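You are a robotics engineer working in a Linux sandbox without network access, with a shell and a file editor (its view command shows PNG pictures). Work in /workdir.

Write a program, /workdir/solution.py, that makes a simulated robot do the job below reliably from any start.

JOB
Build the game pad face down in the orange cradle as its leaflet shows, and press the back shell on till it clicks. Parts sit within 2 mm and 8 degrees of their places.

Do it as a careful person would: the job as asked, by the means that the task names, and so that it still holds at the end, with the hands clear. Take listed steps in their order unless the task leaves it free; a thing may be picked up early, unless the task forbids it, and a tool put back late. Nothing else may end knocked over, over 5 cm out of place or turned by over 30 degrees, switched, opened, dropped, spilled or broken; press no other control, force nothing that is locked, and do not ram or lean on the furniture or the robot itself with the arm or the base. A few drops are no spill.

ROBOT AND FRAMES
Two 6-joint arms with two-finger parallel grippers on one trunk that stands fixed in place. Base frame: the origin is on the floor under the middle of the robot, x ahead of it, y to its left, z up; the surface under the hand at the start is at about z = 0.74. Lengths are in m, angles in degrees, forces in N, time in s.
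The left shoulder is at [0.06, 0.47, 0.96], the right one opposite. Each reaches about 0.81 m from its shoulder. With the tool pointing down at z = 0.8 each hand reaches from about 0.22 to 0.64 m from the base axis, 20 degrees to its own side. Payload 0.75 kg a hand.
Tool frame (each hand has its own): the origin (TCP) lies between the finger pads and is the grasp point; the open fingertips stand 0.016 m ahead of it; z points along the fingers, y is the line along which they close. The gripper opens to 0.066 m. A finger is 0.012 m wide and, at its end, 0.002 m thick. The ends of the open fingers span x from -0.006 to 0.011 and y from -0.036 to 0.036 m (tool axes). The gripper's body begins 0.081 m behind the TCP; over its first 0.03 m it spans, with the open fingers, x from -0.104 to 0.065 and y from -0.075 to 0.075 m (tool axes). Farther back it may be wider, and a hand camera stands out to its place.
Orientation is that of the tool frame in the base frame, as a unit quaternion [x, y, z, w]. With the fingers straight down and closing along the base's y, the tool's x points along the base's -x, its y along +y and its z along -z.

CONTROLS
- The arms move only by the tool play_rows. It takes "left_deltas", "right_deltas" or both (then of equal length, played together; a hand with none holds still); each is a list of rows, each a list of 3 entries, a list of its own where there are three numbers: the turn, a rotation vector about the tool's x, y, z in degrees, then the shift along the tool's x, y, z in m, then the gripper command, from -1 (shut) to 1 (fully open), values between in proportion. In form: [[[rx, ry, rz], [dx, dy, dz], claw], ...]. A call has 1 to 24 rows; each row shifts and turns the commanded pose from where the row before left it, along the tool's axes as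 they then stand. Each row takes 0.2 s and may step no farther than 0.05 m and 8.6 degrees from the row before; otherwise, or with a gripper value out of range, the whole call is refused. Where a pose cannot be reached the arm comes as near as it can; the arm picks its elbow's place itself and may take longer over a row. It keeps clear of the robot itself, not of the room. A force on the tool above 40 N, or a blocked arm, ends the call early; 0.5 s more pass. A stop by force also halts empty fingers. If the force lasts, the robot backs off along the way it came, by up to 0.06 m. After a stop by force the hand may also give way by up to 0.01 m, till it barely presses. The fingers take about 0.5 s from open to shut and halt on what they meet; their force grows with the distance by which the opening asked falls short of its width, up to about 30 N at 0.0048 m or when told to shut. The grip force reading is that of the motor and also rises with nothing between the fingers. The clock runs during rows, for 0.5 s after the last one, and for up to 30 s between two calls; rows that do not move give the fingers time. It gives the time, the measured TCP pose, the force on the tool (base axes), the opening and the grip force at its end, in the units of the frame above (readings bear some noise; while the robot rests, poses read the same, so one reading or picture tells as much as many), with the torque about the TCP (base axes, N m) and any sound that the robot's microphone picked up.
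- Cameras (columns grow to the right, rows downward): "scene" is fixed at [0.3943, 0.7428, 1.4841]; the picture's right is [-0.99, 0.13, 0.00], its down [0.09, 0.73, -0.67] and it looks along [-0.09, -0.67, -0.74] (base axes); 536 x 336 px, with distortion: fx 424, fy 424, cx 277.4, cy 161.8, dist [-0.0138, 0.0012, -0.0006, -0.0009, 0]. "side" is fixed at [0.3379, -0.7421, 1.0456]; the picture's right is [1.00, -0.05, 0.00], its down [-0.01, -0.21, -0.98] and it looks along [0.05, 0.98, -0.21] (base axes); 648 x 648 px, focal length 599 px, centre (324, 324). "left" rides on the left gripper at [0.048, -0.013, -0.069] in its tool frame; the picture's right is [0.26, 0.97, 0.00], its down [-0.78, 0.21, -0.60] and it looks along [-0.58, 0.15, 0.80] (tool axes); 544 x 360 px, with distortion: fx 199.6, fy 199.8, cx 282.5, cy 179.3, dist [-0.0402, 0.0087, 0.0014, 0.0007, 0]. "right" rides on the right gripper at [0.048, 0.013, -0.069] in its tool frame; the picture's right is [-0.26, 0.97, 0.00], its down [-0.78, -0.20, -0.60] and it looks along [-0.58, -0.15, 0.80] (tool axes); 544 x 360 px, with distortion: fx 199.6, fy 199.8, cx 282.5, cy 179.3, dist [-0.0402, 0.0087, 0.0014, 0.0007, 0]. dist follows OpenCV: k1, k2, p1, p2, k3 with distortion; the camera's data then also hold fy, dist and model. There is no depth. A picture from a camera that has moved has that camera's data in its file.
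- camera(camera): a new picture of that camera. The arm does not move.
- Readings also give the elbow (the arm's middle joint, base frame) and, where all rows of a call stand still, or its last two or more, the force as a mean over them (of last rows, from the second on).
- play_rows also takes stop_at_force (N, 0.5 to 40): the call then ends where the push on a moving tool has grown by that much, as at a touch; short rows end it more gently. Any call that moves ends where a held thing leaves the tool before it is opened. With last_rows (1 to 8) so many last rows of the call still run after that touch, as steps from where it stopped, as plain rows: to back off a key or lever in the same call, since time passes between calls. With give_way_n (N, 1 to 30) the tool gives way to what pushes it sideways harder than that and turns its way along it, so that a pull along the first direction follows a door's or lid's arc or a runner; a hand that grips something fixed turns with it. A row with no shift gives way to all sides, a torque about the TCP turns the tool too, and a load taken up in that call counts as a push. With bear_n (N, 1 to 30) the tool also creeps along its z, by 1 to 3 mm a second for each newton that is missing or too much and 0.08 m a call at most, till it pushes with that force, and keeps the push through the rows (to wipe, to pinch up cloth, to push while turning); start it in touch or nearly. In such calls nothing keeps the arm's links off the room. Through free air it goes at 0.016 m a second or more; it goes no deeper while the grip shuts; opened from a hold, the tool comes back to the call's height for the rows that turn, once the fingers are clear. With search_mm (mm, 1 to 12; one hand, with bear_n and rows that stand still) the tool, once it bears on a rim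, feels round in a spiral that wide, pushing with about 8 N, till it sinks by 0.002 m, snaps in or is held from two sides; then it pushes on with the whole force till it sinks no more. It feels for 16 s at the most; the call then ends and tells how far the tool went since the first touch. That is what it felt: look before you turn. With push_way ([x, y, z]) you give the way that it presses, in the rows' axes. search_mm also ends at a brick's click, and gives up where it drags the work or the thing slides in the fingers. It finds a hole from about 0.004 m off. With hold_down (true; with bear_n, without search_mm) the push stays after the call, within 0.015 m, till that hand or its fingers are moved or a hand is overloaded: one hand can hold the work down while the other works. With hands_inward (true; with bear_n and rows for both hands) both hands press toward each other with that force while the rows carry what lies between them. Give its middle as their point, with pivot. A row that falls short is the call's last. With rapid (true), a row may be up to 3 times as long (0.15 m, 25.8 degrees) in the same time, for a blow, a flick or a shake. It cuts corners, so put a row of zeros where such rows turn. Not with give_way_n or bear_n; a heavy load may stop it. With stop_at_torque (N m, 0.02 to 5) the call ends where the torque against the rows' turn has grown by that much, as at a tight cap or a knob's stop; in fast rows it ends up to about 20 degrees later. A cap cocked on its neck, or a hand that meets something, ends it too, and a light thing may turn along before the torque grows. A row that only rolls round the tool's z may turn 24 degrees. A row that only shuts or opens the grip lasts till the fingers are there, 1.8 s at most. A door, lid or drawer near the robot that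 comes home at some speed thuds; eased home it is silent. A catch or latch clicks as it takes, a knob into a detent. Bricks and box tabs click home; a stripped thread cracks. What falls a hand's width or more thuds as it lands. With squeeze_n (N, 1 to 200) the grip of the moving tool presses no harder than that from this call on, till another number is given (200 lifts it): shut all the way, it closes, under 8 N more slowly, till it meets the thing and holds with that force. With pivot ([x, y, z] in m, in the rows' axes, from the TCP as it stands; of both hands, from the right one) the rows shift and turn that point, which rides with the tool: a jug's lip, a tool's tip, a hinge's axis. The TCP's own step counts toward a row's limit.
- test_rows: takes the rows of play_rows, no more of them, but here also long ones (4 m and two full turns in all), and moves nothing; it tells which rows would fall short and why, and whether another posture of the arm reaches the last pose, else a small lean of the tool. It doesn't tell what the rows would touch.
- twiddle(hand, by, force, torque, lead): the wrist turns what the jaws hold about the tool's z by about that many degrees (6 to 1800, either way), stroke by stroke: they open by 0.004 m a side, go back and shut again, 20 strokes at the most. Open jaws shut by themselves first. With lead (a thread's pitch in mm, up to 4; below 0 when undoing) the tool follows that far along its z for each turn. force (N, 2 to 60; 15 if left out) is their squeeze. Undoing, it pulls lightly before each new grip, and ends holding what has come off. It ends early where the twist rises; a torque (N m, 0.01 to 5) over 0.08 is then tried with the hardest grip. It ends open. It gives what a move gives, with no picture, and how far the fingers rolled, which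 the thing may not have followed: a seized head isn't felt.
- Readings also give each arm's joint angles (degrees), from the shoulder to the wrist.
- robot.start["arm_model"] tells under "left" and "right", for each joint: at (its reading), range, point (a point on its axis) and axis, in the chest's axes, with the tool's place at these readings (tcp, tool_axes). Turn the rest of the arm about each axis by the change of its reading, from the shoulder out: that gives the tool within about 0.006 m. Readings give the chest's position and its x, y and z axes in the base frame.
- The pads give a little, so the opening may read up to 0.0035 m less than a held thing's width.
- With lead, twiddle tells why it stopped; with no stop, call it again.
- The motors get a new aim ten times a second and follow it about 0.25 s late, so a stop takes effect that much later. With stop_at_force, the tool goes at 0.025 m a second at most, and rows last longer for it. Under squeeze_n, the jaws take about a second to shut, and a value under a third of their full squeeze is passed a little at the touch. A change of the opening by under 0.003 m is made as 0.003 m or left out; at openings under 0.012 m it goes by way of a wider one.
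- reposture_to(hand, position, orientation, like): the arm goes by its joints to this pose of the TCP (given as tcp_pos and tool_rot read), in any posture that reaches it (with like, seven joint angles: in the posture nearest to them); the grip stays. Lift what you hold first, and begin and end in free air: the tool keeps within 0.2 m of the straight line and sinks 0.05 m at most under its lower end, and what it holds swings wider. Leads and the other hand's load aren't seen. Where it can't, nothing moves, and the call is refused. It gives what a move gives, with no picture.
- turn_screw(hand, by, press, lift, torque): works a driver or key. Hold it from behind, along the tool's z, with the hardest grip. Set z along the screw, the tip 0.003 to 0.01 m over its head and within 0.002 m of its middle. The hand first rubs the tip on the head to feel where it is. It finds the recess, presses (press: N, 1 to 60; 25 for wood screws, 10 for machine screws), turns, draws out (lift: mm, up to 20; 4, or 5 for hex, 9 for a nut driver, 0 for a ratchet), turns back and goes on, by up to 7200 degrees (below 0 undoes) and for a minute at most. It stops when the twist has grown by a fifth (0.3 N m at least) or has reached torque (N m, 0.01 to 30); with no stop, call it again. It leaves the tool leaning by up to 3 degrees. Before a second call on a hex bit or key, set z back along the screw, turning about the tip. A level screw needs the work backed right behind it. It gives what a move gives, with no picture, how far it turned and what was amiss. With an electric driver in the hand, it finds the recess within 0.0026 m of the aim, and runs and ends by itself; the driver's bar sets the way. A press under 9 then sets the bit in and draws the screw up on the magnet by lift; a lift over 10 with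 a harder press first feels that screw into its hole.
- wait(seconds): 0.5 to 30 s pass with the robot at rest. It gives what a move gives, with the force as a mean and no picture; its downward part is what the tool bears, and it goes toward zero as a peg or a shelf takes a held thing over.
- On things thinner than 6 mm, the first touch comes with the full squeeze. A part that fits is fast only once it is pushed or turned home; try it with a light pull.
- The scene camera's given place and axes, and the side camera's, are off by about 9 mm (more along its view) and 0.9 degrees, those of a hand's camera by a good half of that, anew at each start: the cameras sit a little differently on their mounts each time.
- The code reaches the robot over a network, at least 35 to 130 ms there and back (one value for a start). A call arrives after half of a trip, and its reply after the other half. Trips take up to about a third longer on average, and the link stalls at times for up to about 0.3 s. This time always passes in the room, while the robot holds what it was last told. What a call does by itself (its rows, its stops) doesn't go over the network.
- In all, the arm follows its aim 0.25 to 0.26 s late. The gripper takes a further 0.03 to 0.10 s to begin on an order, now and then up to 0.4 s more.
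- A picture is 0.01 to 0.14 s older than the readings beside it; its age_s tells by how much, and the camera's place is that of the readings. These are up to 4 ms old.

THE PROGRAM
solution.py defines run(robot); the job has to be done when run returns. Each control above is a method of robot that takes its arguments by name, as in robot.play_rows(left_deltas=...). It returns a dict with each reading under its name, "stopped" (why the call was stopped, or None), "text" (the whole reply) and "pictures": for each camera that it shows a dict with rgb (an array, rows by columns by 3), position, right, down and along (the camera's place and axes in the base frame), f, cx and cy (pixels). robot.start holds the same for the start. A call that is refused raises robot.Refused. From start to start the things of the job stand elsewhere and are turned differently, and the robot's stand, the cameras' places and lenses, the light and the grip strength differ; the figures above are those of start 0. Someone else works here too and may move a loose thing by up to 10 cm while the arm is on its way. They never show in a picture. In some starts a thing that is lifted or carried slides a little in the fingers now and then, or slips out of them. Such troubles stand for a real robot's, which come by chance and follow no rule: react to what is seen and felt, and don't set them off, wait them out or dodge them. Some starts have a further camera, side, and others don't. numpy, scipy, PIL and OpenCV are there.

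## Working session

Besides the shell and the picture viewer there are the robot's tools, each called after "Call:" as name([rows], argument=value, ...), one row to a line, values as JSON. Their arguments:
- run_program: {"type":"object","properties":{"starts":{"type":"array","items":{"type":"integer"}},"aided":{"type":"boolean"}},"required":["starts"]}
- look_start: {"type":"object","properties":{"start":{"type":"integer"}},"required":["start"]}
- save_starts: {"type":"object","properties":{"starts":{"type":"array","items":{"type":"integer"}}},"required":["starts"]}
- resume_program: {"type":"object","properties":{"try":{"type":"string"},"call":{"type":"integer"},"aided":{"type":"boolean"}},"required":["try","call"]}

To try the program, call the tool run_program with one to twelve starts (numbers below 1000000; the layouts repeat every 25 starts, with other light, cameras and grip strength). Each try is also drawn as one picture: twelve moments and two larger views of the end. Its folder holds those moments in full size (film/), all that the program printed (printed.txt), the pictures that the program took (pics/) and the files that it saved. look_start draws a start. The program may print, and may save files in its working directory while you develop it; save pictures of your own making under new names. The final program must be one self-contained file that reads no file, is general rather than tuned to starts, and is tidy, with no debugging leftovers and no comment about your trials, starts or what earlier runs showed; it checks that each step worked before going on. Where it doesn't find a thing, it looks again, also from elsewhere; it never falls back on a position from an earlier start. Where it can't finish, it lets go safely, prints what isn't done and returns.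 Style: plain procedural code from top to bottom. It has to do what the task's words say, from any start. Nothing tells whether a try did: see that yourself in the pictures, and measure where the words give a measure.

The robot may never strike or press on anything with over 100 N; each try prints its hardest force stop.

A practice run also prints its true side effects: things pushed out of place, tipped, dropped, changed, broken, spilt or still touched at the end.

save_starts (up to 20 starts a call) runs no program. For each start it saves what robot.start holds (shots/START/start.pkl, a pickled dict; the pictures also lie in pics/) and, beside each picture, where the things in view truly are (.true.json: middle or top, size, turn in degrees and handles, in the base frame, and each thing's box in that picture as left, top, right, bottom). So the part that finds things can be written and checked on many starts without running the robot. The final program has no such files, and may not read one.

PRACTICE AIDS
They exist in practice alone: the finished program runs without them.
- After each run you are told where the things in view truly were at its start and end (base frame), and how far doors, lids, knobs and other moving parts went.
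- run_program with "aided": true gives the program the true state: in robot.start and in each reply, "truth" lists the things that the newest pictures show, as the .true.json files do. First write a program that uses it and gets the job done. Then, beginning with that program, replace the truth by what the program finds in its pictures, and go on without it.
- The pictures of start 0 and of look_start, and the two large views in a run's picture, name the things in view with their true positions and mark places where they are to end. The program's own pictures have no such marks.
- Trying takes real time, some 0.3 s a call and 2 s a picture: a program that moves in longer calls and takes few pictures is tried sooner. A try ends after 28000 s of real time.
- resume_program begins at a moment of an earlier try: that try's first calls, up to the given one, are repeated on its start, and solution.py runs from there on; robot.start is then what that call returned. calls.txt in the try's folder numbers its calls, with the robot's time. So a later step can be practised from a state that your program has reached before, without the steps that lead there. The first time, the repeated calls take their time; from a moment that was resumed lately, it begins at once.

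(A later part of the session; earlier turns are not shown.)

```bash
cd /workdir && sed -n 480,510p src/i_job.py && cat src/h_plan.py src/g_moving.py
```

```text
def still_to_do(job):
    return [part for part in job.parts if part is not job.cradle and not part.done]


def assemble(job):
    """Fit the parts in the leaflet's order, until all are in or one can't be found or fitted."""
    while still_to_do(job):
        part = still_to_do(job)[0]
        if not part.tries: checkpoint(job, part)  #dev
        part.tries += 1
        if part.tries > MOST_TRIES or not search(job, part):
            return
        advance(job, part)


def run(robot):
    job = begin(robot)
    if look_round(job):
        assemble(job)
    for arm in job.arms:
        if not arm.parked:
            travel(job, arm, PARK[arm.hand])
    if still_to_do(job):
        print("The game pad is not finished. Not fitted:", ", ".join(part.name for part in still_to_do(job)))
    else:
        print("The game pad is built and its back shell has clicked home.")



# ---------------------------------------------------------------- choosing a hand and a grasp

LEANS = (0, 10, -10, 19, -19, 27, -27, 34, -34, 40, -40, 46, -46)
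TOPPLED_LEANS = LEANS + tuple(range(54, 307, 14))
WIDEST, TAKING_GAPE, LEAVING_GAPE = 0.066, 0.008, 0.0035
RELAY_COST = 3


def tip_height(pose, opening=0.0):
    """Height of the lowest corner of the fingertips."""
    return float(apply(pose, at_height(box(2 * FINGERTIP[0], opening, FINGERTIP[0]), FINGERTIP[2]))[:, 2].min())


def is_toppled(part):
    return part.kind == "key" and tilt_of(where(part)) > 30


def grasps_of(part):
    """Ways to hold a part: the tool's pose in its frame, the width gripped, and the costs of holding and seating."""
    grasps, bite = [], DOWN @ shift(*((0, 0, part.bite * MM) - FINGERTIP))
    for (x, y, z, turn, width), lean in product(part.grips, TOPPLED_LEANS if is_toppled(part) else LEANS):
        off_centre = (x / 35) ** 2 + ((y - part.grips[0][1]) / 12) ** 2 * (turn % 180 == 90)
        pose = shift(x * MM, y * MM, z * MM) @ rot("z", turn) @ rot("y", lean) @ bite
        hidden_stem = (part.name == "direction key") * min(max(lean + 10, 0) / 7, 3)
        grasps.append(SimpleNamespace(
            pose=shift(0, 0, max(0, part.floor * MM - tip_height(pose))) @ pose, width=width * MM, cost=off_centre,
            seating_cost=hidden_stem + (wrap(lean) / (29 if part.kind == "key" else 34)) ** 4))
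        grasps[-1].label = ((x, y, z, turn, width), lean)  #dev
    if is_toppled(part):
        stem = np.ptp(part.mesh.start[part.mesh.start[:, 2] == 0], axis=0)
        holds = [(shift(0, 0, 0.005), stem[1]), (shift(0, 0, 0.005) @ rot("z", 90), stem[0]),
                 (shift(*part.size * UP / 2) @ rot("x", 90), part.size[2])]
        for (frame, width), lean in product(holds[part.turns > 2:], range(0, 360, 15)):
            grasps.append(SimpleNamespace(pose=frame @ rot("y", lean) @ bite, width=width, cost=2, seating_cost=np.inf))
            grasps[-1].label = (("rescue", round(width / MM, 1)), lean)  #dev
    return grasps


def obstacles(job, part):
    """Height maps: of what is known, of that with a slope round it, and of a heap on all but the bare mat."""
    stumps = cv2.morphologyEx(np.uint8(job.stumps), cv2.MORPH_OPEN, np.ones((3, 3), np.uint8))
    known = np.maximum(height_map(job, part), np.float32(TABLE_Z + STUMP_HEIGHT * stumps))
    unknown = ~job.bare & (widened(height_map(job), 5) < TABLE_Z + MM)
    depth = cv2.distanceTransform(np.uint8(unknown), cv2.DIST_L2, 3)
    sloped = np.max([widened(known, reach) - 1.2 * MM * (reach - 1) for reach in range(1, 6)], axis=0)
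    return widened(known - 2 * MM * (known < TABLE_Z + MM), 1), sloped, widened(TABLE_Z + np.minimum(2 * MM * depth, 0.2), 4)


def strain(arm, pose, points, maps):
    """How near a tool pose comes to the arm's limits and to obstacles; infinite if it can't be taken."""
    q = joints_for(arm.hand, pose)
    room = np.minimum(np.minimum(q, q - arm.errors[:6]) - JOINT_LOW, JOINT_HIGH - q + arm.errors[:6])
    if room.min() < 0:
        return np.inf
    points = apply(pose, points)
    hard, near, heap = (-clearance(heights, points) - 2 * MM for heights in maps)
    stand = np.hypot(*np.maximum(points[:, ::2] - (STAND_FRONT, STAND_TOP), 0).T).min()
    if hard > 0.01 or stand < 0.004:
        return np.inf
    return float(np.maximum(0, 1 - room / (10, 10, 35, 50, 25, 15)) ** 2 @ (1, 1, 5, 1, 2, 1) + max(0, 5 - stand / 0.003)
                 + (tilt_of(DOWN @ pose) / 40) ** 2 + (hard > 0) * (12 + 3 * hard / MM) + np.clip(near / 0.003 + 0.7, 0, 2.5) + np.clip(heap / 0.01, 0, 3))


def bad_luck(job, pose):
    """A cost for a tool pose that is like those at which a look or a grasp has failed."""
    return sum(3 * np.exp(-(angle_between(pose, failed) / 30) ** 2 - (norm((pose - failed)[:3, 3]) / 0.015) ** 2)
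               for failed in job.failed)


def alike_turns(part):
    return [rot("z", turn) for turn in np.arange(part.turns) * 360 / part.turns]


def strains_at(job, part, pose, grasps, gape, maps):
    """Strain of each arm, with each grasp, at each of the part's equivalent turns."""
    turned = [pose @ turn for turn in alike_turns(part)]
    points = {width: hand_points(min(width + gape, WIDEST)) for width in {grasp.width for grasp in grasps}}
    strains = np.array([[[strain(arm, at @ grasp.pose, points[grasp.width], maps) for at in turned] for grasp in grasps]
                        for arm in job.arms])
    for hand, choice, turn in np.argwhere(strains < 12):
        strains[hand, choice, turn] += bad_luck(job, turned[turn] @ grasps[choice].pose)
    return strains


def base_of(job, part):
    return job.cradle if part is job.shell else job.shell


def footprint(job, part):
    """The cells of the map that come free when a part is lifted. Under pads and the board there may be rests."""
    own = (height_map(job) > TABLE_Z + MM) & (height_map(job, part) < TABLE_Z + MM)
    return grow(own, 2 * FREE_MARGIN + 2) & (part.kind in ("shell", "lid", "key")) & (part.parent is None)


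def free_spots(job, part, yaws):
    """Poses on the bare mat with room for a part and the fingers round it."""
    others = height_map(job, part) > TABLE_Z + MM
    free = (job.free | footprint(job, part)) & ~grow(others, FREE_MARGIN)
    room = (cv2.distanceTransform(np.uint8(free), cv2.DIST_L2, 3) + FREE_MARGIN) * MM
    spine = np.outer(np.linspace(-0.5, 0.5, 9), (abs(part.size[0] - part.size[1]), 0, 0))
    spots = [shift(x, y, TABLE_Z) @ rot("z", yaw)
             for x, y, yaw in product(np.arange(0.24, 0.58, 0.012), np.arange(-0.3, 0.3, 0.012), yaws)]
    return [spot for spot in spots if room[cells(apply(spot, spine))].min() > part.size[1] / 2 + 0.013]


def relay_spots(job, part, seat, hands):
    """Some different poses on the mat, in easy reach of these hands, at which to take a new hold of a part."""
    extras = range(0, 360, 60) if is_toppled(part) else (0, 45, -45, 90) if part.turns <= 2 else (0,)
    start, chosen = middle_of(part), []
    for spot in sorted(free_spots(job, part, [yaw_of(seat) + extra for extra in extras]),
                       key=lambda spot: 0.1 * norm(spot[:2, 3] - start[:2])
                       + max(abs(norm(spot[:2, 3] - SHOULDER[hand][:2]) - 0.5) for hand in hands)):
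        if len(chosen) < 18 and all(norm((spot - other)[:3, 3]) > 0.035 or angle_between(spot, other) > 1 for other in chosen):
            chosen.append(spot)
    tilts = [100] * is_toppled(part) + [180] * (tilt_of(where(part)) > 130)
    return chosen + [spot @ laid_down(part, rot("x", tilt)) for spot in chosen[:12] for tilt in tilts]


def make_plan(job, part):
    """The hand and grasp that take a part to its seat or, if no one grasp does that well, to a spot in between."""
    grasps, maps, start = grasps_of(part), obstacles(job, part), where(part)
    seat = where(base_of(job, part)) @ shift(0, 0, part.let_go * MM) @ part.seat
    taking = strains_at(job, part, start, grasps, TAKING_GAPE, maps)
    for hand, choice, turn in np.argwhere(taking < np.inf):
        arm, pose = job.arms[hand], start @ rot("z", turn * 360 / part.turns) @ grasps[choice].pose
        taking[hand, choice, turn] += 0.3 * arm.parked + 0.5 * np.sqrt(angle_between(where(arm), pose) / 180)
    seating = strains_at(job, part, seat, grasps, LEAVING_GAPE, maps).min(axis=2)
    holding = np.array([grasp.cost for grasp in grasps])
    first, last = taking.min(axis=2) + holding, seating + [grasp.seating_cost for grasp in grasps]
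    best, best_spot, easiest = first + last, None, (last + holding).min()
    if best.min() > first.min() + easiest + RELAY_COST + 0.5:
        for spot in relay_spots(job, part, seat, [HANDS[costs.min(axis=1).argmin()] for costs in (first, last)]):
            between = strains_at(job, part, spot, grasps, TAKING_GAPE, maps).min(axis=2)
            onward = (between + last + holding).min() if tilt_of(spot) < 1 else easiest + RELAY_COST * tilt_of(spot) / 25
            costs = first + between + onward + RELAY_COST
            if costs.min() < best.min():
                best, best_spot = costs, spot
    if best.min() == np.inf:
        return None
    hand, choice = np.unravel_index(best.argmin(), best.shape)
    grasp, turn = grasps[choice], alike_turns(part)[taking[hand, choice].argmin()]
    note("plan", part.name, HANDS[hand], grasp.label[0], "lean", grasp.label[1], "tilt", round(tilt_of(start)), "cost", best.min(), "spot", None if best_spot is None else (best_spot[:2, 3], round(tilt_of(best_spot))), "q", joints_for(HANDS[hand], start @ turn @ grasp.pose).round())  #dev
    return SimpleNamespace(arm=job.arms[hand], grasp=turn @ grasp.pose, width=grasp.width, spot=best_spot, start=start,
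                           strain=seating[hand, choice])



# ---------------------------------------------------------------- what the hands must keep clear of

STAND_FRONT, STAND_TOP = 0.175, 0.835


def hand_points(opening):
    """Points on the fingers and on the gripper's body, with its cameras, in the tool's frame."""
    points = [[(x, y, -73) for x in (-35, 0, 35) for y in np.linspace(-78, 78, 7)],
              [(x, y, z) for x, z in ((66, -73), (52, -62), (-70, -84), (-110, -88), (-110, -150), (0, -200))
               for y in (-25, 0, 25)]]
    for side in (1, -1):
        rings = [at_height(*level) for level in finger_levels(opening, side)]
        rings += [rings[-1] + share * (rings[-2] - rings[-1]) for share in (0.1, 0.2, 0.35, 0.5, 0.75)]
        points += rings + [(ring + np.roll(ring, 1, axis=0))[::2] / 2 for ring in rings]
    return np.vstack(points) * MM


def cells(points):
    return tuple(np.clip(np.rint((points[:, :2] - MAP_CORNER) / MM), 0, MAP_SIZE - 1).astype(int).T)


def height_map(job, without=None):
    """How high the robot's stand and the known parts reach over each square millimetre."""
    heights = np.full(MAP_SIZE, TABLE_Z, np.float32)
    heights[:int((STAND_FRONT - MAP_CORNER[0]) / MM)] = STAND_TOP
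    lens = SimpleNamespace(focal=10 / MM, centre=np.array([110, 110]))
    for part in job.parts:
        if part.pose is not None and part is not without:
            row, column = np.clip(np.ravel(cells(where(part)[None, :3, 3])), 110, MAP_SIZE - 110)
            above = shift(*(MAP_CORNER + (row * MM, column * MM)), TABLE_Z + 10) @ rot("z", -90) @ DOWN
            near = render(lens, [(TARGET, part.mesh, inverse(above) @ where(part))], np.zeros(2), (220, 220)).near
            window = heights[row - 110:row + 110, column - 110:column + 110]
            np.maximum(window, TABLE_Z + 10 - 1 / np.maximum(near, 0.1), out=window)
    return heights


def widened(heights, millimetres):
    return cv2.dilate(heights, np.ones((2 * millimetres + 1,) * 2, np.uint8))


def clearance(heights, points):
    return float(np.min(points[:, 2] - heights[cells(points)]))


# ---------------------------------------------------------------- moving the arms

# A joint stays put until its command leads it by sag + friction. Per joint (degrees): a constant, the sag per
# load, the friction, and the friction per load. These are refined with every move. GIVE: how soft each one is.
LEAD = np.array([[0, 0, 0.22, 0], [0, -1.2, 0.2, 0.5], [0, -1.2, 0.15, 0.4],
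                 [0, -8, 0.17, 0], [0, -8, 0.2, 0], [0, 0, 0.27, 0]], float)
LEAD_DOUBT = np.array([[0.05, 0, 0.1, 0], [0.2, 0.3, 0.1, 0.2], [0.2, 0.4, 0.1, 0.2],
                       [0.2, 6, 0.1, 2], [0.2, 6, 0.1, 2], [0.1, 0, 0.1, 0]])
GIVE = np.array([1, 1, 1, 5, 5, 5])
COMMAND_SCATTER = twist_scale(0.17, 0.5)
PARK = {"left": shift(0.3, 0.42, 1.0) @ DOWN, "right": shift(0.3, -0.42, 1.0) @ DOWN}


class Dropped(Exception):
    """The held part has slipped out of the fingers."""


def read_pose(reply, hand):
    return make_pose(Rotation.from_quat(reply[hand + "_tool_rot"]).as_matrix(), reply[hand + "_tcp_pos"])


def take_readings(job, reply):
    job.reply = reply
    for arm in job.arms:
        arm_moved(job, arm, joints_for(arm.hand, read_pose(reply, arm.hand)))
        arm.opening = reply[arm.hand + "_gripper_width"]


def row_between(start, end, claw):
    step = to_twist(inverse(start) @ end)
    return [np.degrees(step[:3]).round(2).tolist(), step[3:].round(4).tolist(), claw]


def play(job, arm, poses, **options):
    """Take the arm's command through these poses. False if the robot cut the move short."""
    rows = []
    for pose in poses:
        while True:
            step = to_twist(inverse(arm.command) @ pose)
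            pieces = np.ceil(max(np.degrees(norm(step[:3])) / 8.5, norm(step[3:]) / 0.049, 1))
            rows.append(row_between(np.eye(4), from_twist(step / pieces), arm.claw))
            arm.command = arm.command @ from_twist(np.r_[np.radians(rows[-1][0]), rows[-1][1]])
            if pieces == 1:
                break
    for first in range(0, len(rows), 24):
        take_readings(job, job.robot.play_rows(**{arm.hand + "_deltas": rows[first:first + 24]}, **options))
        cut_short = job.reply["stopped"] or "out of reach" in job.reply["text"]
        if cut_short:
            note("STOP", job.reply["stopped"])  #dev
            arm.command, arm.in_step = forward(arm.hand, arm.q + friction(arm, arm.q)[0]), False
            break
    if load_of(job, arm) and (arm.opening < 0.004 or "left the tool" in job.reply["text"]):
        raise Dropped
    return not cut_short


def friction(arm, q):
    """For each joint the lead of the command at which it hangs slack, and the further lead at which it moves."""
    loads = gravity_loads(q)
    return arm.lead[:, 0] + arm.lead[:, 1] * loads, np.maximum(arm.lead[:, 2] + arm.lead[:, 3] * np.abs(loads), 0.05)


def joint_slopes(arm, q):
    return slopes_of(lambda angles: forward(arm.hand, angles), q)


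def learn_friction(arm, ways):
    """Refine the arm's leads from where it has come to rest, its joints having last turned these ways (-1 to 1)."""
    loads = gravity_loads(arm.q)
    terms = (np.eye(6)[..., None] * np.c_[np.ones(6), loads, ways, ways * np.abs(loads)]).reshape(6, -1)
    scatter = np.linalg.inv(joint_slopes(arm, arm.q)) * COMMAND_SCATTER
    noise = scatter @ scatter.T + np.diag((0.04 + friction(arm, arm.q)[1] * (1.08 - np.abs(ways))) ** 2)
    arm.lead_doubt[::4, ::4] += np.eye(6) * (0.01 + 0.01 * min(norm(arm.q - arm.learnt_at), 10)) ** 2
    shared = arm.lead_doubt @ terms.T
    gain = shared @ np.linalg.inv(terms @ shared + noise)
    miss = joints_for(arm.hand, arm.command) - arm.q - terms @ arm.lead.ravel()
    note_lead(arm, ways, miss)  #dev
    arm.lead += (gain @ miss).reshape(6, 4) / max(1, np.abs(miss).max())
    arm.lead_doubt -= gain @ shared.T
    arm.learnt_at = arm.q


def get_in_step(job, arm):
    """In free air, give the arm an absolute command, so that the program knows what it is aiming at."""
    pose = forward(arm.hand, arm.q + friction(arm, arm.q)[0])
    try:
        take_readings(job, job.robot.reposture_to(hand=arm.hand, position=pose[:3, 3].tolist(),
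                                                  orientation=Rotation.from_matrix(pose[:3, :3]).as_quat().tolist()))
    except job.robot.Refused:
        return
    arm.command, arm.in_step = pose, True


def claw_for(opening):
    return float(np.clip(opening / 0.033 - 1, -1, 1))


def set_jaws(job, arm, opening, squeeze=200):
    arm.claw = claw_for(opening)
    play(job, arm, [arm.command], squeeze_n=squeeze)


def route(job, arm, goal, margin):
    """Tool poses, a row apart, that lead to the goal with this margin over everything on the way."""
    load, start = load_of(job, arm), where(arm)
    heights, points = widened(height_map(job, load), 12), hand_points(arm.opening)
    if load:
        points = np.vstack([points, apply(load.pose, np.vstack([load.mesh.start, load.mesh.middle]))])
    angles = np.linspace(joints_for(arm.hand, start), joints_for(arm.hand, goal), 41)
    wrists = np.linspace(apply(start, (0, 0, -HAND_LENGTH)), apply(goal, (0, 0, -HAND_LENGTH)), 41)
    poses = [make_pose(forward(arm.hand, q)[:3, :3], wrist) @ shift(0, 0, HAND_LENGTH) for q, wrist in zip(angles, wrists)]
    places = np.array([pose[:2, 3] for pose in poses])
    needed = np.array([max(0, margin - clearance(heights, apply(pose, points))) for pose in poses])
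    lifts = np.max(needed - 0.5 * np.linalg.norm(places - places[:, None], axis=2), axis=1)
    poses = ([shift(0, 0, lift) @ start for lift in np.arange(0, lifts[0], 0.002)]
             + [shift(0, 0, lift) @ pose for lift, pose in zip(lifts, poses)]
             + [shift(0, 0, lift) @ goal for lift in np.arange(0, lifts[-1], 0.002)[::-1]])
    effort = np.cumsum([0] + [max(angle_between(a, b) / 7.5, norm(a[:3, 3] - b[:3, 3]) / 0.035, 1e-6)
                              for a, b in zip(poses, poses[1:])])
    pace = np.cumsum([0.25, 0.6] + [1] * int(np.ceil(max(effort[-1] - 1.7, 0))) + [0.6, 0.25])
    stops = np.minimum(np.interp(pace / pace[-1] * effort[-1], effort, np.arange(len(poses))), len(poses) - 1.000001)
    return [poses[int(stop)] @ from_twist(stop % 1 * to_twist(inverse(poses[int(stop)]) @ poses[int(stop) + 1]))
            for stop in stops]


def travel(job, arm, goal):
    """Move through free air to a tool pose, after parking the other arm. False if it doesn't get there."""
    for other in job.arms:
        if other is not arm and not other.parked and goal is not PARK[arm.hand]:
            travel(job, other, PARK[other.hand])
    for margin in (0.02, 0.045):
        if not arm.in_step:
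            low = clearance(height_map(job, load_of(job, arm)), apply(where(arm), hand_points(arm.opening)))
            if low < 0.04:
                play(job, arm, [shift(0, 0, lift) @ arm.command for lift in (0.01, 0.025, 0.04)])
            get_in_step(job, arm)
        path = np.array([arm.q] + [motor_angles(arm, pose) for pose in route(job, arm, goal, margin)])
        commands = []
        for q, step in zip(path[1:], np.diff(path, axis=0)):
            slack, band = friction(arm, q)
            commands.append(forward(arm.hand, q + slack + band * np.tanh(step / 0.05)))
        arrived = play(job, arm, commands + commands[-1:])
        arm.parked = arrived and goal is PARK[arm.hand]
        if arrived:
            learn_friction(arm, np.tanh((path[-1] - path[-2]) / 0.3))
            return True
    return False


def make_gauge(frame, degrees, millimetres):
    """Matrix that gives a twist of the tool a length over 1 where this frame in it strays by more than these."""
    return adjoint(inverse(frame)) / twist_scale(degrees, millimetres)[:, None]


def nudge(job, arm, goal, touching=False):
    """One short, straight move. Gives how far (mm) the fingertips have stayed above the goal."""
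    wanted = motor_angles(arm, goal)
    slopes, (slack, band), step = joint_slopes(arm, wanted), friction(arm, wanted), wanted - arm.q
    length = max(norm(slopes[3:] @ step) / 0.012, np.degrees(norm(slopes[:3] @ step)) / 4)
    shares = np.sin(np.linspace(0, np.pi / 2, int(1.5 * length) + 2)) if length > 0.25 else [1]
    ways = np.tanh(1.5 * step / np.linalg.norm(np.linalg.inv(slopes) * COMMAND_SCATTER, axis=1))
    play(job, arm, [forward(arm.hand, wanted + slack + ways * band + (share - 1) * step) for share in shares])
    short = (apply(where(arm), FINGERTIP) - apply(goal, FINGERTIP))[2] / MM
    if arm.in_step and not touching and short < 2:
        learn_friction(arm, ways)
    note("  nudge", step, "miss", (apply(where(arm), FINGERTIP) - apply(goal, FINGERTIP)) * 1e3)  #dev
    return short


def settle(job, arm, goal, gauge, tries):
    """Nudge the tool until it is at the goal, as near as the gauge asks. False if something holds it up."""
    held_up = 0
    for done in range(tries):
        if norm(gauge @ to_twist(inverse(goal) @ where(arm))) < 1 + 0.5 * done / tries:
            break
        held_up = held_up + 1 if nudge(job, arm, goal) > 2.5 else 0
        if held_up == 2 or not arm.in_step:
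            return False
    return True


def rub(job, arm, goal):
    """Slide toward a tool pose while pressing down lightly and swinging from side to side."""
    fall = -(where(arm)[:3, :3] @ joint_slopes(arm, arm.q)[3:])[2]
    press, (slack, band) = GIVE * fall * 2.5 * MM / (GIVE * fall @ fall), friction(arm, arm.q)
    path = np.linspace(arm.q, motor_angles(arm, goal), 9)
    path[1::2, 0] += np.degrees(1.7 * MM / norm(goal[:2, 3] - SHOULDER[arm.hand][:2])) * np.array([1, -1, 1, -1])
    ways, commands = np.sign(press), []
    for q, step in zip(path[1:], np.diff(path, axis=0)):
        ways = np.clip(ways + step / 0.01, -1, 1)
        commands.append(forward(arm.hand, q + slack + press + band * ways))
    play(job, arm, commands)
```

```bash
cd /workdir && cat src/f_seeing.py src/e_belief.py
```

```text
# ---------------------------------------------------------------- finding and following the parts in the pictures

MAP_CORNER, MAP_SIZE = np.array([0.04, -0.6]), np.array([800, 1200])
STUMP_HEIGHT = 0.008
FREE_MARGIN = 7
TARGET = 0


def camera_pose(picture):
    left, _, right = np.linalg.svd(np.c_[picture["right"], picture["down"], picture["along"]])
    return make_pose(left @ right, picture["position"])


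def calibrate_camera(arm, picture):
    """Learn from the open fingers how the camera sits on the hand, and from the mat how it sees colours."""
    view, mount = make_view(picture), inverse(forward(arm.hand, arm.q)) @ camera_pose(picture)
    mesh, doubt, fits = finger_mesh(arm.opening), adjoint(mount) @ variance(0.4, (4, 4, 8)) @ adjoint(mount).T, []
    for depth in np.arange(-15, 22, 3) * MM:
        pose = shift(0, 0, depth) @ inverse(mount)
        for reach in (60, 16):
            pose = best_shift(view, [(FINGERS, mesh, pose)], FINGERS, -UP, reach)[1]
        fits.append(fit_pose(view, [(FINGERS, mesh, pose)], FINGERS, -mount[2, :3], pose, inverse(mount), doubt,
                             WIDE_SEARCH))
    fit = max(filter(None, fits), key=lambda fit: fit.quality)
    red, green, blue = view.image.transpose(2, 0, 1)
    mat = view.image[(green > 1.15 * red) & (green > 1.02 * blue) & (green > 60)]
    if fit.quality > arm.eye_quality and len(mat) > 10000:
        arm.eye, arm.eye_quality = fit.pose, fit.quality
        arm.gains = np.float32(PAINT["mat"] / np.median(mat, axis=0))
    note("eye", arm.hand, fit.share, fit.quality, arm.gains)  #dev


def tone(colours):
    """Colours on a scale on which light and shade count for little."""
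    logs = np.log(np.maximum(np.float32(colours), 0) + 12)
    return logs - 0.75 * logs.mean(axis=-1, keepdims=True)


def unlike(view, paint):
    return np.linalg.norm(view.tones - tone(PAINT[paint]), axis=2)


def look(job, arm):
    """A new picture from a hand's camera."""
    picture = job.robot.camera(camera=arm.hand)["pictures"][arm.hand]
    if arm.eye_quality < 0.5 and arm.opening > 0.06 and not load_of(job, arm):
        calibrate_camera(arm, picture)
    view = make_view(picture)
    view.image *= arm.gains
    view.arm, view.fingers = arm, (FINGERS, finger_mesh(arm.opening), arm.eye)
    view.tones = tone(cv2.GaussianBlur(view.image, (0, 0), 1.2)[::FINE, ::FINE])
    view.hidden = grow(render(view, [view.fingers], np.zeros(2), view.size, 1 / FINE).face > 0, 3)
    view.mat = (unlike(view, "mat") < 0.14) & ~view.hidden
    return view


def load_of(job, arm):
    return next((part for part in job.parts if part.parent is arm), None)


def world_in(view):
    """Pose of the base frame in the camera."""
    return view.arm.eye @ inverse(where(view.arm))


def on_map(view, mask, height):
    """Which cells of the map, taken at this height over the table, lie in a mask of the picture."""
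    pose = world_in(view) @ shift(*MAP_CORNER, TABLE_Z + height)
    lens = np.array([[view.focal, 0, view.centre[0]], [0, view.focal, view.centre[1]], [0, 0, FINE]])
    to_picture = lens @ np.c_[pose[:3, 1] * MM, pose[:3, 0] * MM, pose[:3, 3]]
    steep = rays(view, FINE * np.indices(mask.shape)[::-1].transpose(1, 2, 0)) @ pose[:3, 2] < -0.45
    return cv2.warpPerspective(np.uint8(mask & steep), to_picture, tuple(MAP_SIZE[::-1]),
                               flags=cv2.WARP_INVERSE_MAP | cv2.INTER_NEAREST) > 0


def covered_by(view, parts, paints=PAINT):
    """The pixels that show these paints on these parts, as far as their places are known."""
    bodies = [(TARGET, part.mesh, world_in(view) @ where(part)) for part in parts if part.pose is not None]
    drawing = render(view, bodies, np.zeros(2), view.size, 1 / FINE)
    wanted = np.array([paint in paints for paint in PAINT])[drawing.paint] & (drawing.owner == TARGET)
    return grow(wanted[drawing.face], 1)


def colour_at(view, part, outline, height):
    """The colour that a picture shows along an outline on a part, at this height (mm) in the part's frame."""
    pixels = project(view, apply(world_in(view) @ where(part), at_height(outline, height) * MM))
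    return np.median(cv2.remap(view.image, np.float32([pixels]), None, cv2.INTER_LINEAR)[0], axis=0)


def note_mat(job, view):
    """Mark on the map where a picture shows bare mat, and where it does so with a safe margin."""
    bare = on_map(view, view.mat, 0)
    job.bare |= bare
    job.free |= ~grow(cv2.medianBlur(np.uint8(~bare), 3), FREE_MARGIN)


def note_stumps(job, view):
    """Mark on the map the rests and holders that a close picture shows."""
    strange = (view.tones[..., 1] - view.tones[..., 0] < 0.09) & ~view.hidden & ~grow(covered_by(view, job.parts), 1)
    job.stumps |= on_map(view, strange, STUMP_HEIGHT - MM)
    job.stumps &= ~on_map(view, view.mat, MM)
    note_mat(job, view)


def shape_of(part):
    """A part's mesh as it is now: between the fingers a key is in the shade, and a rubber pad is squashed."""
    mesh, held = SimpleNamespace(**vars(part.mesh)), part.parent is not None and part.parent.kind == "arm"
    if held and part.kind == "key":
        mesh.light = 0.0
    if held and part.kind == "pad":
        across, scale = np.abs(part.pose[1, :3]).argmax(), np.ones(3)
        scale[across] = min(1, (part.parent.opening + 0.4 * MM) / part.size[across])
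        mesh.start, mesh.end, mesh.middle = mesh.start * scale, mesh.end * scale, mesh.middle * scale
    return mesh


def scenery(job, view, part, pose):
    """The bodies to draw for a part at this pose in the camera: itself, the fingers and its neighbours."""
    def cone(thing, at):
        distance = norm(at[:3, 3])
        return at[:3, 3] / distance, np.arcsin(min(1, (norm(thing.size) / 2 + 0.012) / distance))

    bodies, camera = [(TARGET, shape_of(part), pose), view.fingers], world_in(view)
    axis, width = cone(part, pose)
    for other in job.parts:
        if other is not part and other.pose is not None:
            at = camera @ where(other)
            other_axis, other_width = cone(other, at)
            if axis @ other_axis > np.cos(width + other_width):
                bodies.append((TARGET + 1, other.mesh, at))
    return bodies


def believable(fit, share):
    """Whether about this share of a fit's edges is in the picture, in the right colours. Of many, fewer will do."""
    return (fit is not None and fit.share > share - min(fit.count / 4000, 0.15) and fit.count >= 10
            and fit.support.min() > share - 0.4 and fit.tint < 0.06)


def refit(view, bodies, fit, prior, doubt):
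    """Where the picture doesn't bear out a fit's turn or place, try again from either side of it."""
    start, length = fit.pose, np.ptp(bodies[0][1].start[:, 0])
    strides = np.diag([0, 0, 0.01 / length, 0.003 + 0.06 * length, 0.004, 0])[2:5]
    for axis, step in product(np.argsort(fit.support), (1, -1, 2, -2)):
        if fit.share > 0.25 and fit.count > 40 and fit.support[axis] < 0.5:
            guess = start @ from_twist(step * strides[axis])
            other = fit_pose(view, bodies, TARGET, world_in(view)[:3, 2], guess, prior, doubt, WIDE_SEARCH)
            fit = other if other and other.quality > fit.quality else fit
    return fit


def take_in(job, view, part, fit):
    """Correct the filter by a fit. Blur distorts a small thing, so its distance and its turn count for less."""
    pose, matrix = relative(job, view.arm, part)
    surprise, middle = to_twist(inverse(view.arm.eye @ pose) @ fit.pose), shift(0, 0, part.size[2] / 2)
    sight = inverse(fit.pose @ middle)[:3, 3]
    pixels = part.size.max() * view.focal / norm(sight)
    blur = 1.2 / pixels + (13 / pixels) ** 2
    noise = variance(0.05 + 35 * blur, 0.7 * norm(sight))
    noise[3:, 3:] += np.outer(sight, sight) * blur ** 2
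    correct(job, matrix, fit.information, fit.information @ surprise + fit.pull,
            adjoint(middle) @ noise @ adjoint(middle).T)


def track(job, view, part, share=0.62, quality=0.0):
    """Fit a part near where it is expected, and correct the filter by it. False if it isn't seen there."""
    pose, matrix = relative(job, view.arm, part)
    pose, up = view.arm.eye @ pose, world_in(view)[:3, 2]
    if pose[2, 3] < 0.02:
        return False
    doubt = 4 * matrix @ job.doubt @ matrix.T + variance(0.5, 0.5)
    bodies = scenery(job, view, part, pose)
    reach = np.clip(np.sqrt(np.trace(doubt[3:, 3:])) * view.focal / pose[2, 3], 8, 80)
    fit = fit_pose(view, bodies, TARGET, up, pose, pose, doubt, CLOSE_SEARCH) if reach < 14 else None
    if not believable(fit, 0.85):
        guess = best_shift(view, bodies, TARGET, up, reach)[1]
        wide = fit_pose(view, bodies, TARGET, up, guess, pose, doubt, WIDE_SEARCH)
        fit = max(filter(None, (fit, wide)), key=lambda fit: fit.quality, default=None)
        fit = fit and refit(view, bodies, fit, pose, doubt)
    note_fit("track", job, view, part, fit, pose)  #dev
    if not believable(fit, share) or fit.quality < quality:
        return False
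    surprise = to_twist(inverse(pose) @ fit.pose)
    if surprise @ np.linalg.solve(doubt, surprise) > 12:
        return False
    take_in(job, view, part, fit)
    return True


def track_loosely(job, view, part, slot, doubt):
    """Track a part. If that fails, try again with so much more doubt about these states of the filter."""
    if track(job, view, part):
        return True
    if part.parent is view.arm: note("SLIPPED?", truth_of(part))  #dev
    job.doubt[np.ix_(slot, slot)] += doubt
    found = track(job, view, part, 0.75, 0.42)
    job.doubt[np.ix_(slot, slot)] -= doubt * (not found)
    return found


def middle_of(part):
    return apply(where(part), part.size * UP / 2)


def spot_under(part):
    return shift(*middle_of(part)[:2], TABLE_Z) @ rot("z", yaw_of(where(part)))


def lose(job, part):
    """The part is not where it was thought to be. It may now lie any way round, and on other things."""
    part.missed.append(spot_under(part))
    part.sure, part.done, part.upset = False, False, True
    suppose(job, part, None, 0)


def patches(job, view, part):
    """Patches of a part's colour and about its size, the likeliest first, as poses on the table under them."""
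    distance, colour, heights = unlike(view, part.paint), tone(PAINT[part.paint]), height_map(job, part)
    others = [other for other in job.parts if other is not part]
    alike = [paint for paint in PAINT if not part.upset or norm(tone(PAINT[paint]) - colour) < 0.3]
    mask = (distance < unlike(view, "mat")) & (distance < 0.2 + 0.4 * norm(colour - colour.mean())) & ~view.hidden
    _, labels, stats, _ = cv2.connectedComponentsWithStats(np.uint8(mask & ~covered_by(view, others, alike)))
    camera, familiar, found = inverse(world_in(view)), view.mat | covered_by(view, others), []
    for label in 1 + np.flatnonzero(stats[1:, cv2.CC_STAT_AREA] >= 10):
        blob = labels == label
        ways = rays(view, FINE * np.argwhere(blob)[:, ::-1]) @ camera[:3, :3].T
        if ways[:, 2].max() > -0.15:
            continue
        for level in TABLE_Z + np.array([0.026, 0.018, 0.01]):
            points = camera[:2, 3] + ways[:, :2] * (level - camera[2, 3]) / ways[:, 2:]
            if part.upset and np.median(heights[cells(points)]) > level - 0.01:
                break
        (x, y), sides, angle = cv2.minAreaRect(np.float32(points))
        misfit = norm(np.log((np.sort(sides) + 0.004) / (np.sort(part.size[:2]) + 0.004)))
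        if misfit < 0.7 and 0.17 < x < 0.76 and abs(y) < 0.52:
            rim = grow(blob, 5) & ~grow(blob, 2) & ~view.hidden
            surround = familiar[rim].sum() / (rim.sum() + 1)
            if surround > 0.3:
                pose = shift(x, y, TABLE_Z) @ rot("z", angle + 90 * (sides[1] > sides[0]))
                found.append((misfit + 3 * np.median(distance[blob]) - surround, pose))
    return [pose for _, pose in sorted(found, key=lambda entry: entry[0])]


def laid_down(part, turn):
    """The pose, over a spot, of a part that lies there turned like this."""
    return shift(*-apply(turn, part.size * UP / 2)[:2], -apply(turn, part.mesh.start)[:, 2].min()) @ turn


def resting_poses(part, rise):
    """The ways a part may lie on something this high at a spot, and the doubt about them in the spot's axes."""
    period = 360 // part.turns
    uneven = rise > MM or part.kind in ("pad", "board") or part.upset and part.kind != "key"
    doubt = variance((8, 8, 15), (15, 15, 4)) if uneven else variance((0.05, 0.05, 15), (15, 15, 0.05))
    if part.kind == "key":
        turns = [rot("z", turn) for turn in range(0, period, 15)]
        if part.upset:
            turns += [turn @ rot("x", 180) for turn in turns]
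            turns += [rot("z", turn) @ rot(axis, tilt) for turn, axis, tilt
                      in product(range(0, 360, 20), "xy"[:1 + period // 180], (30, 55, 80, 105, 135) if uneven else (80,))]
        return [shift(0, 0, rise) @ laid_down(part, turn) for turn in turns], doubt
    turns = [base + extra for base in range(0, period, 90 if part.kind == "pad" else 180) for extra in (-7, 0, 7)]
    leans = [("x", 0)] + [("x", 16), ("x", -16)] * int(uneven) + [("y", 16), ("y", -16)] * (part.kind == "pad")
    return [shift(0, 0, max(rise, 0.006 * uneven)) @ rot("z", turn) @ rot(*lean) for turn in turns for lean in leans], doubt


def share_for(part):
    """The share of its edges by which a part is recognised: less, the more often it was missed."""
    return max(0.56, 0.7 - 0.08 * (part.kind == "board") - 0.04 * len(part.missed))


def recognise(job, view, part, spot, reach=0.008):
    """Try each way the part may lie near a spot on the table, and adopt the best if the picture bears it out."""
    camera, hand = world_in(view), sensitivity(job, view.arm)
    up, depth, others = camera[:3, 2], (camera @ spot)[2, 3], scenery(job, view, part, camera @ spot)[1:]
    if depth < 0.03:
        return False
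    rise = np.percentile(height_map(job, part)[cells(apply(spot, part.mesh.start))], 70) - TABLE_Z if part.upset else 0
    (restings, spot_doubt), guesses, fits = resting_poses(part, rise), [], []

    def attempt(pose, doubt, fit=None):
        bodies, sway = [(TARGET, part.mesh, pose)] + others, adjoint(inverse(pose) @ view.arm.eye) @ hand
        seen_doubt = doubt + sway @ job.doubt @ sway.T
        fit = (refit(view, bodies, fit, pose, seen_doubt) if fit
               else fit_pose(view, bodies, TARGET, up, pose, pose, seen_doubt, WIDE_SEARCH))
        note_fit("recognise", job, view, part, fit, pose)  #dev
        if fit and fit.tint < 0.06 and fit.count > part.upset * min(part.size[0] * view.focal / depth, 60):
            fits.append((pose, doubt, fit, seen_doubt))
            fits.sort(key=lambda entry: -entry[2].quality)

    for resting in restings:
        bodies, turn = [(TARGET, part.mesh, camera @ spot @ resting)] + others, adjoint(inverse(resting))
        guesses.append((*best_shift(view, bodies, TARGET, up, (reach + 0.15 * part.size[0]) * view.focal / depth),
                        turn @ spot_doubt @ turn.T))
    for _, pose, doubt in sorted(guesses, key=lambda guess: -guess[0])[:8 if part.upset else 3]:
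        attempt(pose, doubt)
    if fits and part.turns == 1:
        attempt(fits[0][2].pose @ rot("z", 180), fits[0][1])
    if not fits or fits[0][2].share < 0.4:
        return False
    attempt(*fits[0][:3])
    pose, doubt, fit, seen_doubt = fits[0]
    if not believable(fit, share_for(part)):
        return False
    surprise = to_twist(inverse(pose) @ fit.pose)
    expected = surprise @ np.linalg.solve(seen_doubt, surprise) < 20
    suppose(job, part, inverse(camera) @ pose, doubt if expected else variance(10, 10))
    take_in(job, view, part, fit)
    part.sure = norm(fit.pose[:3, 3]) < 0.19
    return True


def discover(job, view, part):
    """Look for a part anywhere in a picture, except where it was often sought in vain."""
    spots = [spot for spot in patches(job, view, part)
             if sum(norm((spot - place)[:2, 3]) < 0.02 for place in part.missed) < 3]
    found = any(recognise(job, view, part, spot) for spot in spots[:3])
    part.sure = False
    return found



# ---------------------------------------------------------------- where things are: one Kalman filter for all

# An arm's errors: joint offsets and the give of shoulder and elbow (degrees), the place of its base, a fixed twist
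# of the tool, and a twist that drifts as the posture changes.
DRIFT = twist_scale(0.25, 0.7)
ARM_DOUBT = np.r_[0.8, 1.0, 1.2, 2.0, 2.0, 2.0, 0.5, 1.0, 3 * MM, 3 * MM, 4 * MM, twist_scale(0.3, 1.0), DRIFT]
TOOL_OFFSET = np.array([0, 0, 0, -1.1, 0, -2.5]) * MM


def tool_pose(arm, q, errors=None):
    """Where the tool truly is when the motors read q."""
    errors = arm.errors if errors is None else errors
    upper, fore = np.sin(np.radians([q[1] + UPPER_ARM_BEND, q[1] + q[2]]))
    give = np.r_[0, errors[6] * (0.8 * upper + 0.5 * fore), errors[7] * 0.5 * fore, 0, 0, 0]
    return (shift(*errors[8:11]) @ forward(arm.hand, q + errors[:6] + give)
            @ from_twist(TOOL_OFFSET + errors[11:17] + errors[17:]))


def motor_angles(arm, pose):
    """What the motors read when the tool truly is at this pose."""
    q = joints_for(arm.hand, pose)
    for _ in range(4):
        q = joints_for(arm.hand, forward(arm.hand, q) @ inverse(tool_pose(arm, q)) @ pose)
    return q


def arm_moved(job, arm, q):
    keep, slot = np.exp(-(0.6 + norm((q - arm.q) * (1.5, 1.5, 1, 0.7, 0.7, 0.4))) / 60), arm.slot[17:]
    arm.q = q
    arm.errors[17:] *= keep
    job.doubt[slot] *= keep
    job.doubt[:, slot] *= keep
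    job.doubt[slot, slot] += (1 - keep ** 2) * DRIFT ** 2


def where(thing):
    """Pose in the base frame of a hand or a part."""
    if thing.kind == "arm":
        return tool_pose(thing, thing.q)
    return thing.pose if thing.parent is None else where(thing.parent) @ thing.pose


def sensitivity(job, thing):
    """How the pose of a hand or a part twists with each state of the filter."""
    matrix = np.zeros((6, len(job.doubt)))
    if thing.kind == "arm":
        matrix[:, thing.slot] = slopes_of(lambda errors: tool_pose(thing, thing.q, errors), thing.errors)
        return matrix
    matrix[:, thing.slot] = np.eye(6)
    return matrix if thing.parent is None else matrix + adjoint(inverse(thing.pose)) @ sensitivity(job, thing.parent)


def relative(job, frame, part):
    """Pose of a part as seen from a hand, another part or (None) the base, and its sensitivity."""
    if frame is None:
        return where(part), sensitivity(job, part)
    pose = inverse(where(frame)) @ where(part)
    return pose, sensitivity(job, part) - adjoint(inverse(pose)) @ sensitivity(job, frame)


def loosen(job, part, doubt):
    job.doubt[np.ix_(part.slot, part.slot)] += doubt


def attach(job, part, parent):
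    """From now on the part rides with this hand or part, or (None) stays on the table."""
    change = np.eye(len(job.doubt))
    part.pose, change[part.slot] = relative(job, parent, part)
    part.parent, job.doubt = parent, change @ job.doubt @ change.T


def suppose(job, part, pose, doubt, parent=None):
    """Drop what was known about a part and start from this pose."""
    part.pose, part.parent = pose, parent
    job.doubt[part.slot] = 0
    job.doubt[:, part.slot] = 0
    loosen(job, part, doubt)


def correct(job, matrix, information, pull, noise):
    """Take in a measurement of matrix @ state, given by its information and its weighted surprise."""
    shared = job.doubt @ matrix.T
    gain = shared @ np.linalg.inv(information @ (matrix @ shared + noise) + np.eye(len(matrix)))
    job.doubt -= gain @ information @ shared.T
    job.doubt = (job.doubt + job.doubt.T) / 2
    step = gain @ pull
    for arm in job.arms:
        arm.errors = arm.errors + step[arm.slot]
    for part in job.parts:
        if part.pose is not None:
            part.pose = part.pose @ from_twist(step[part.slot])
```

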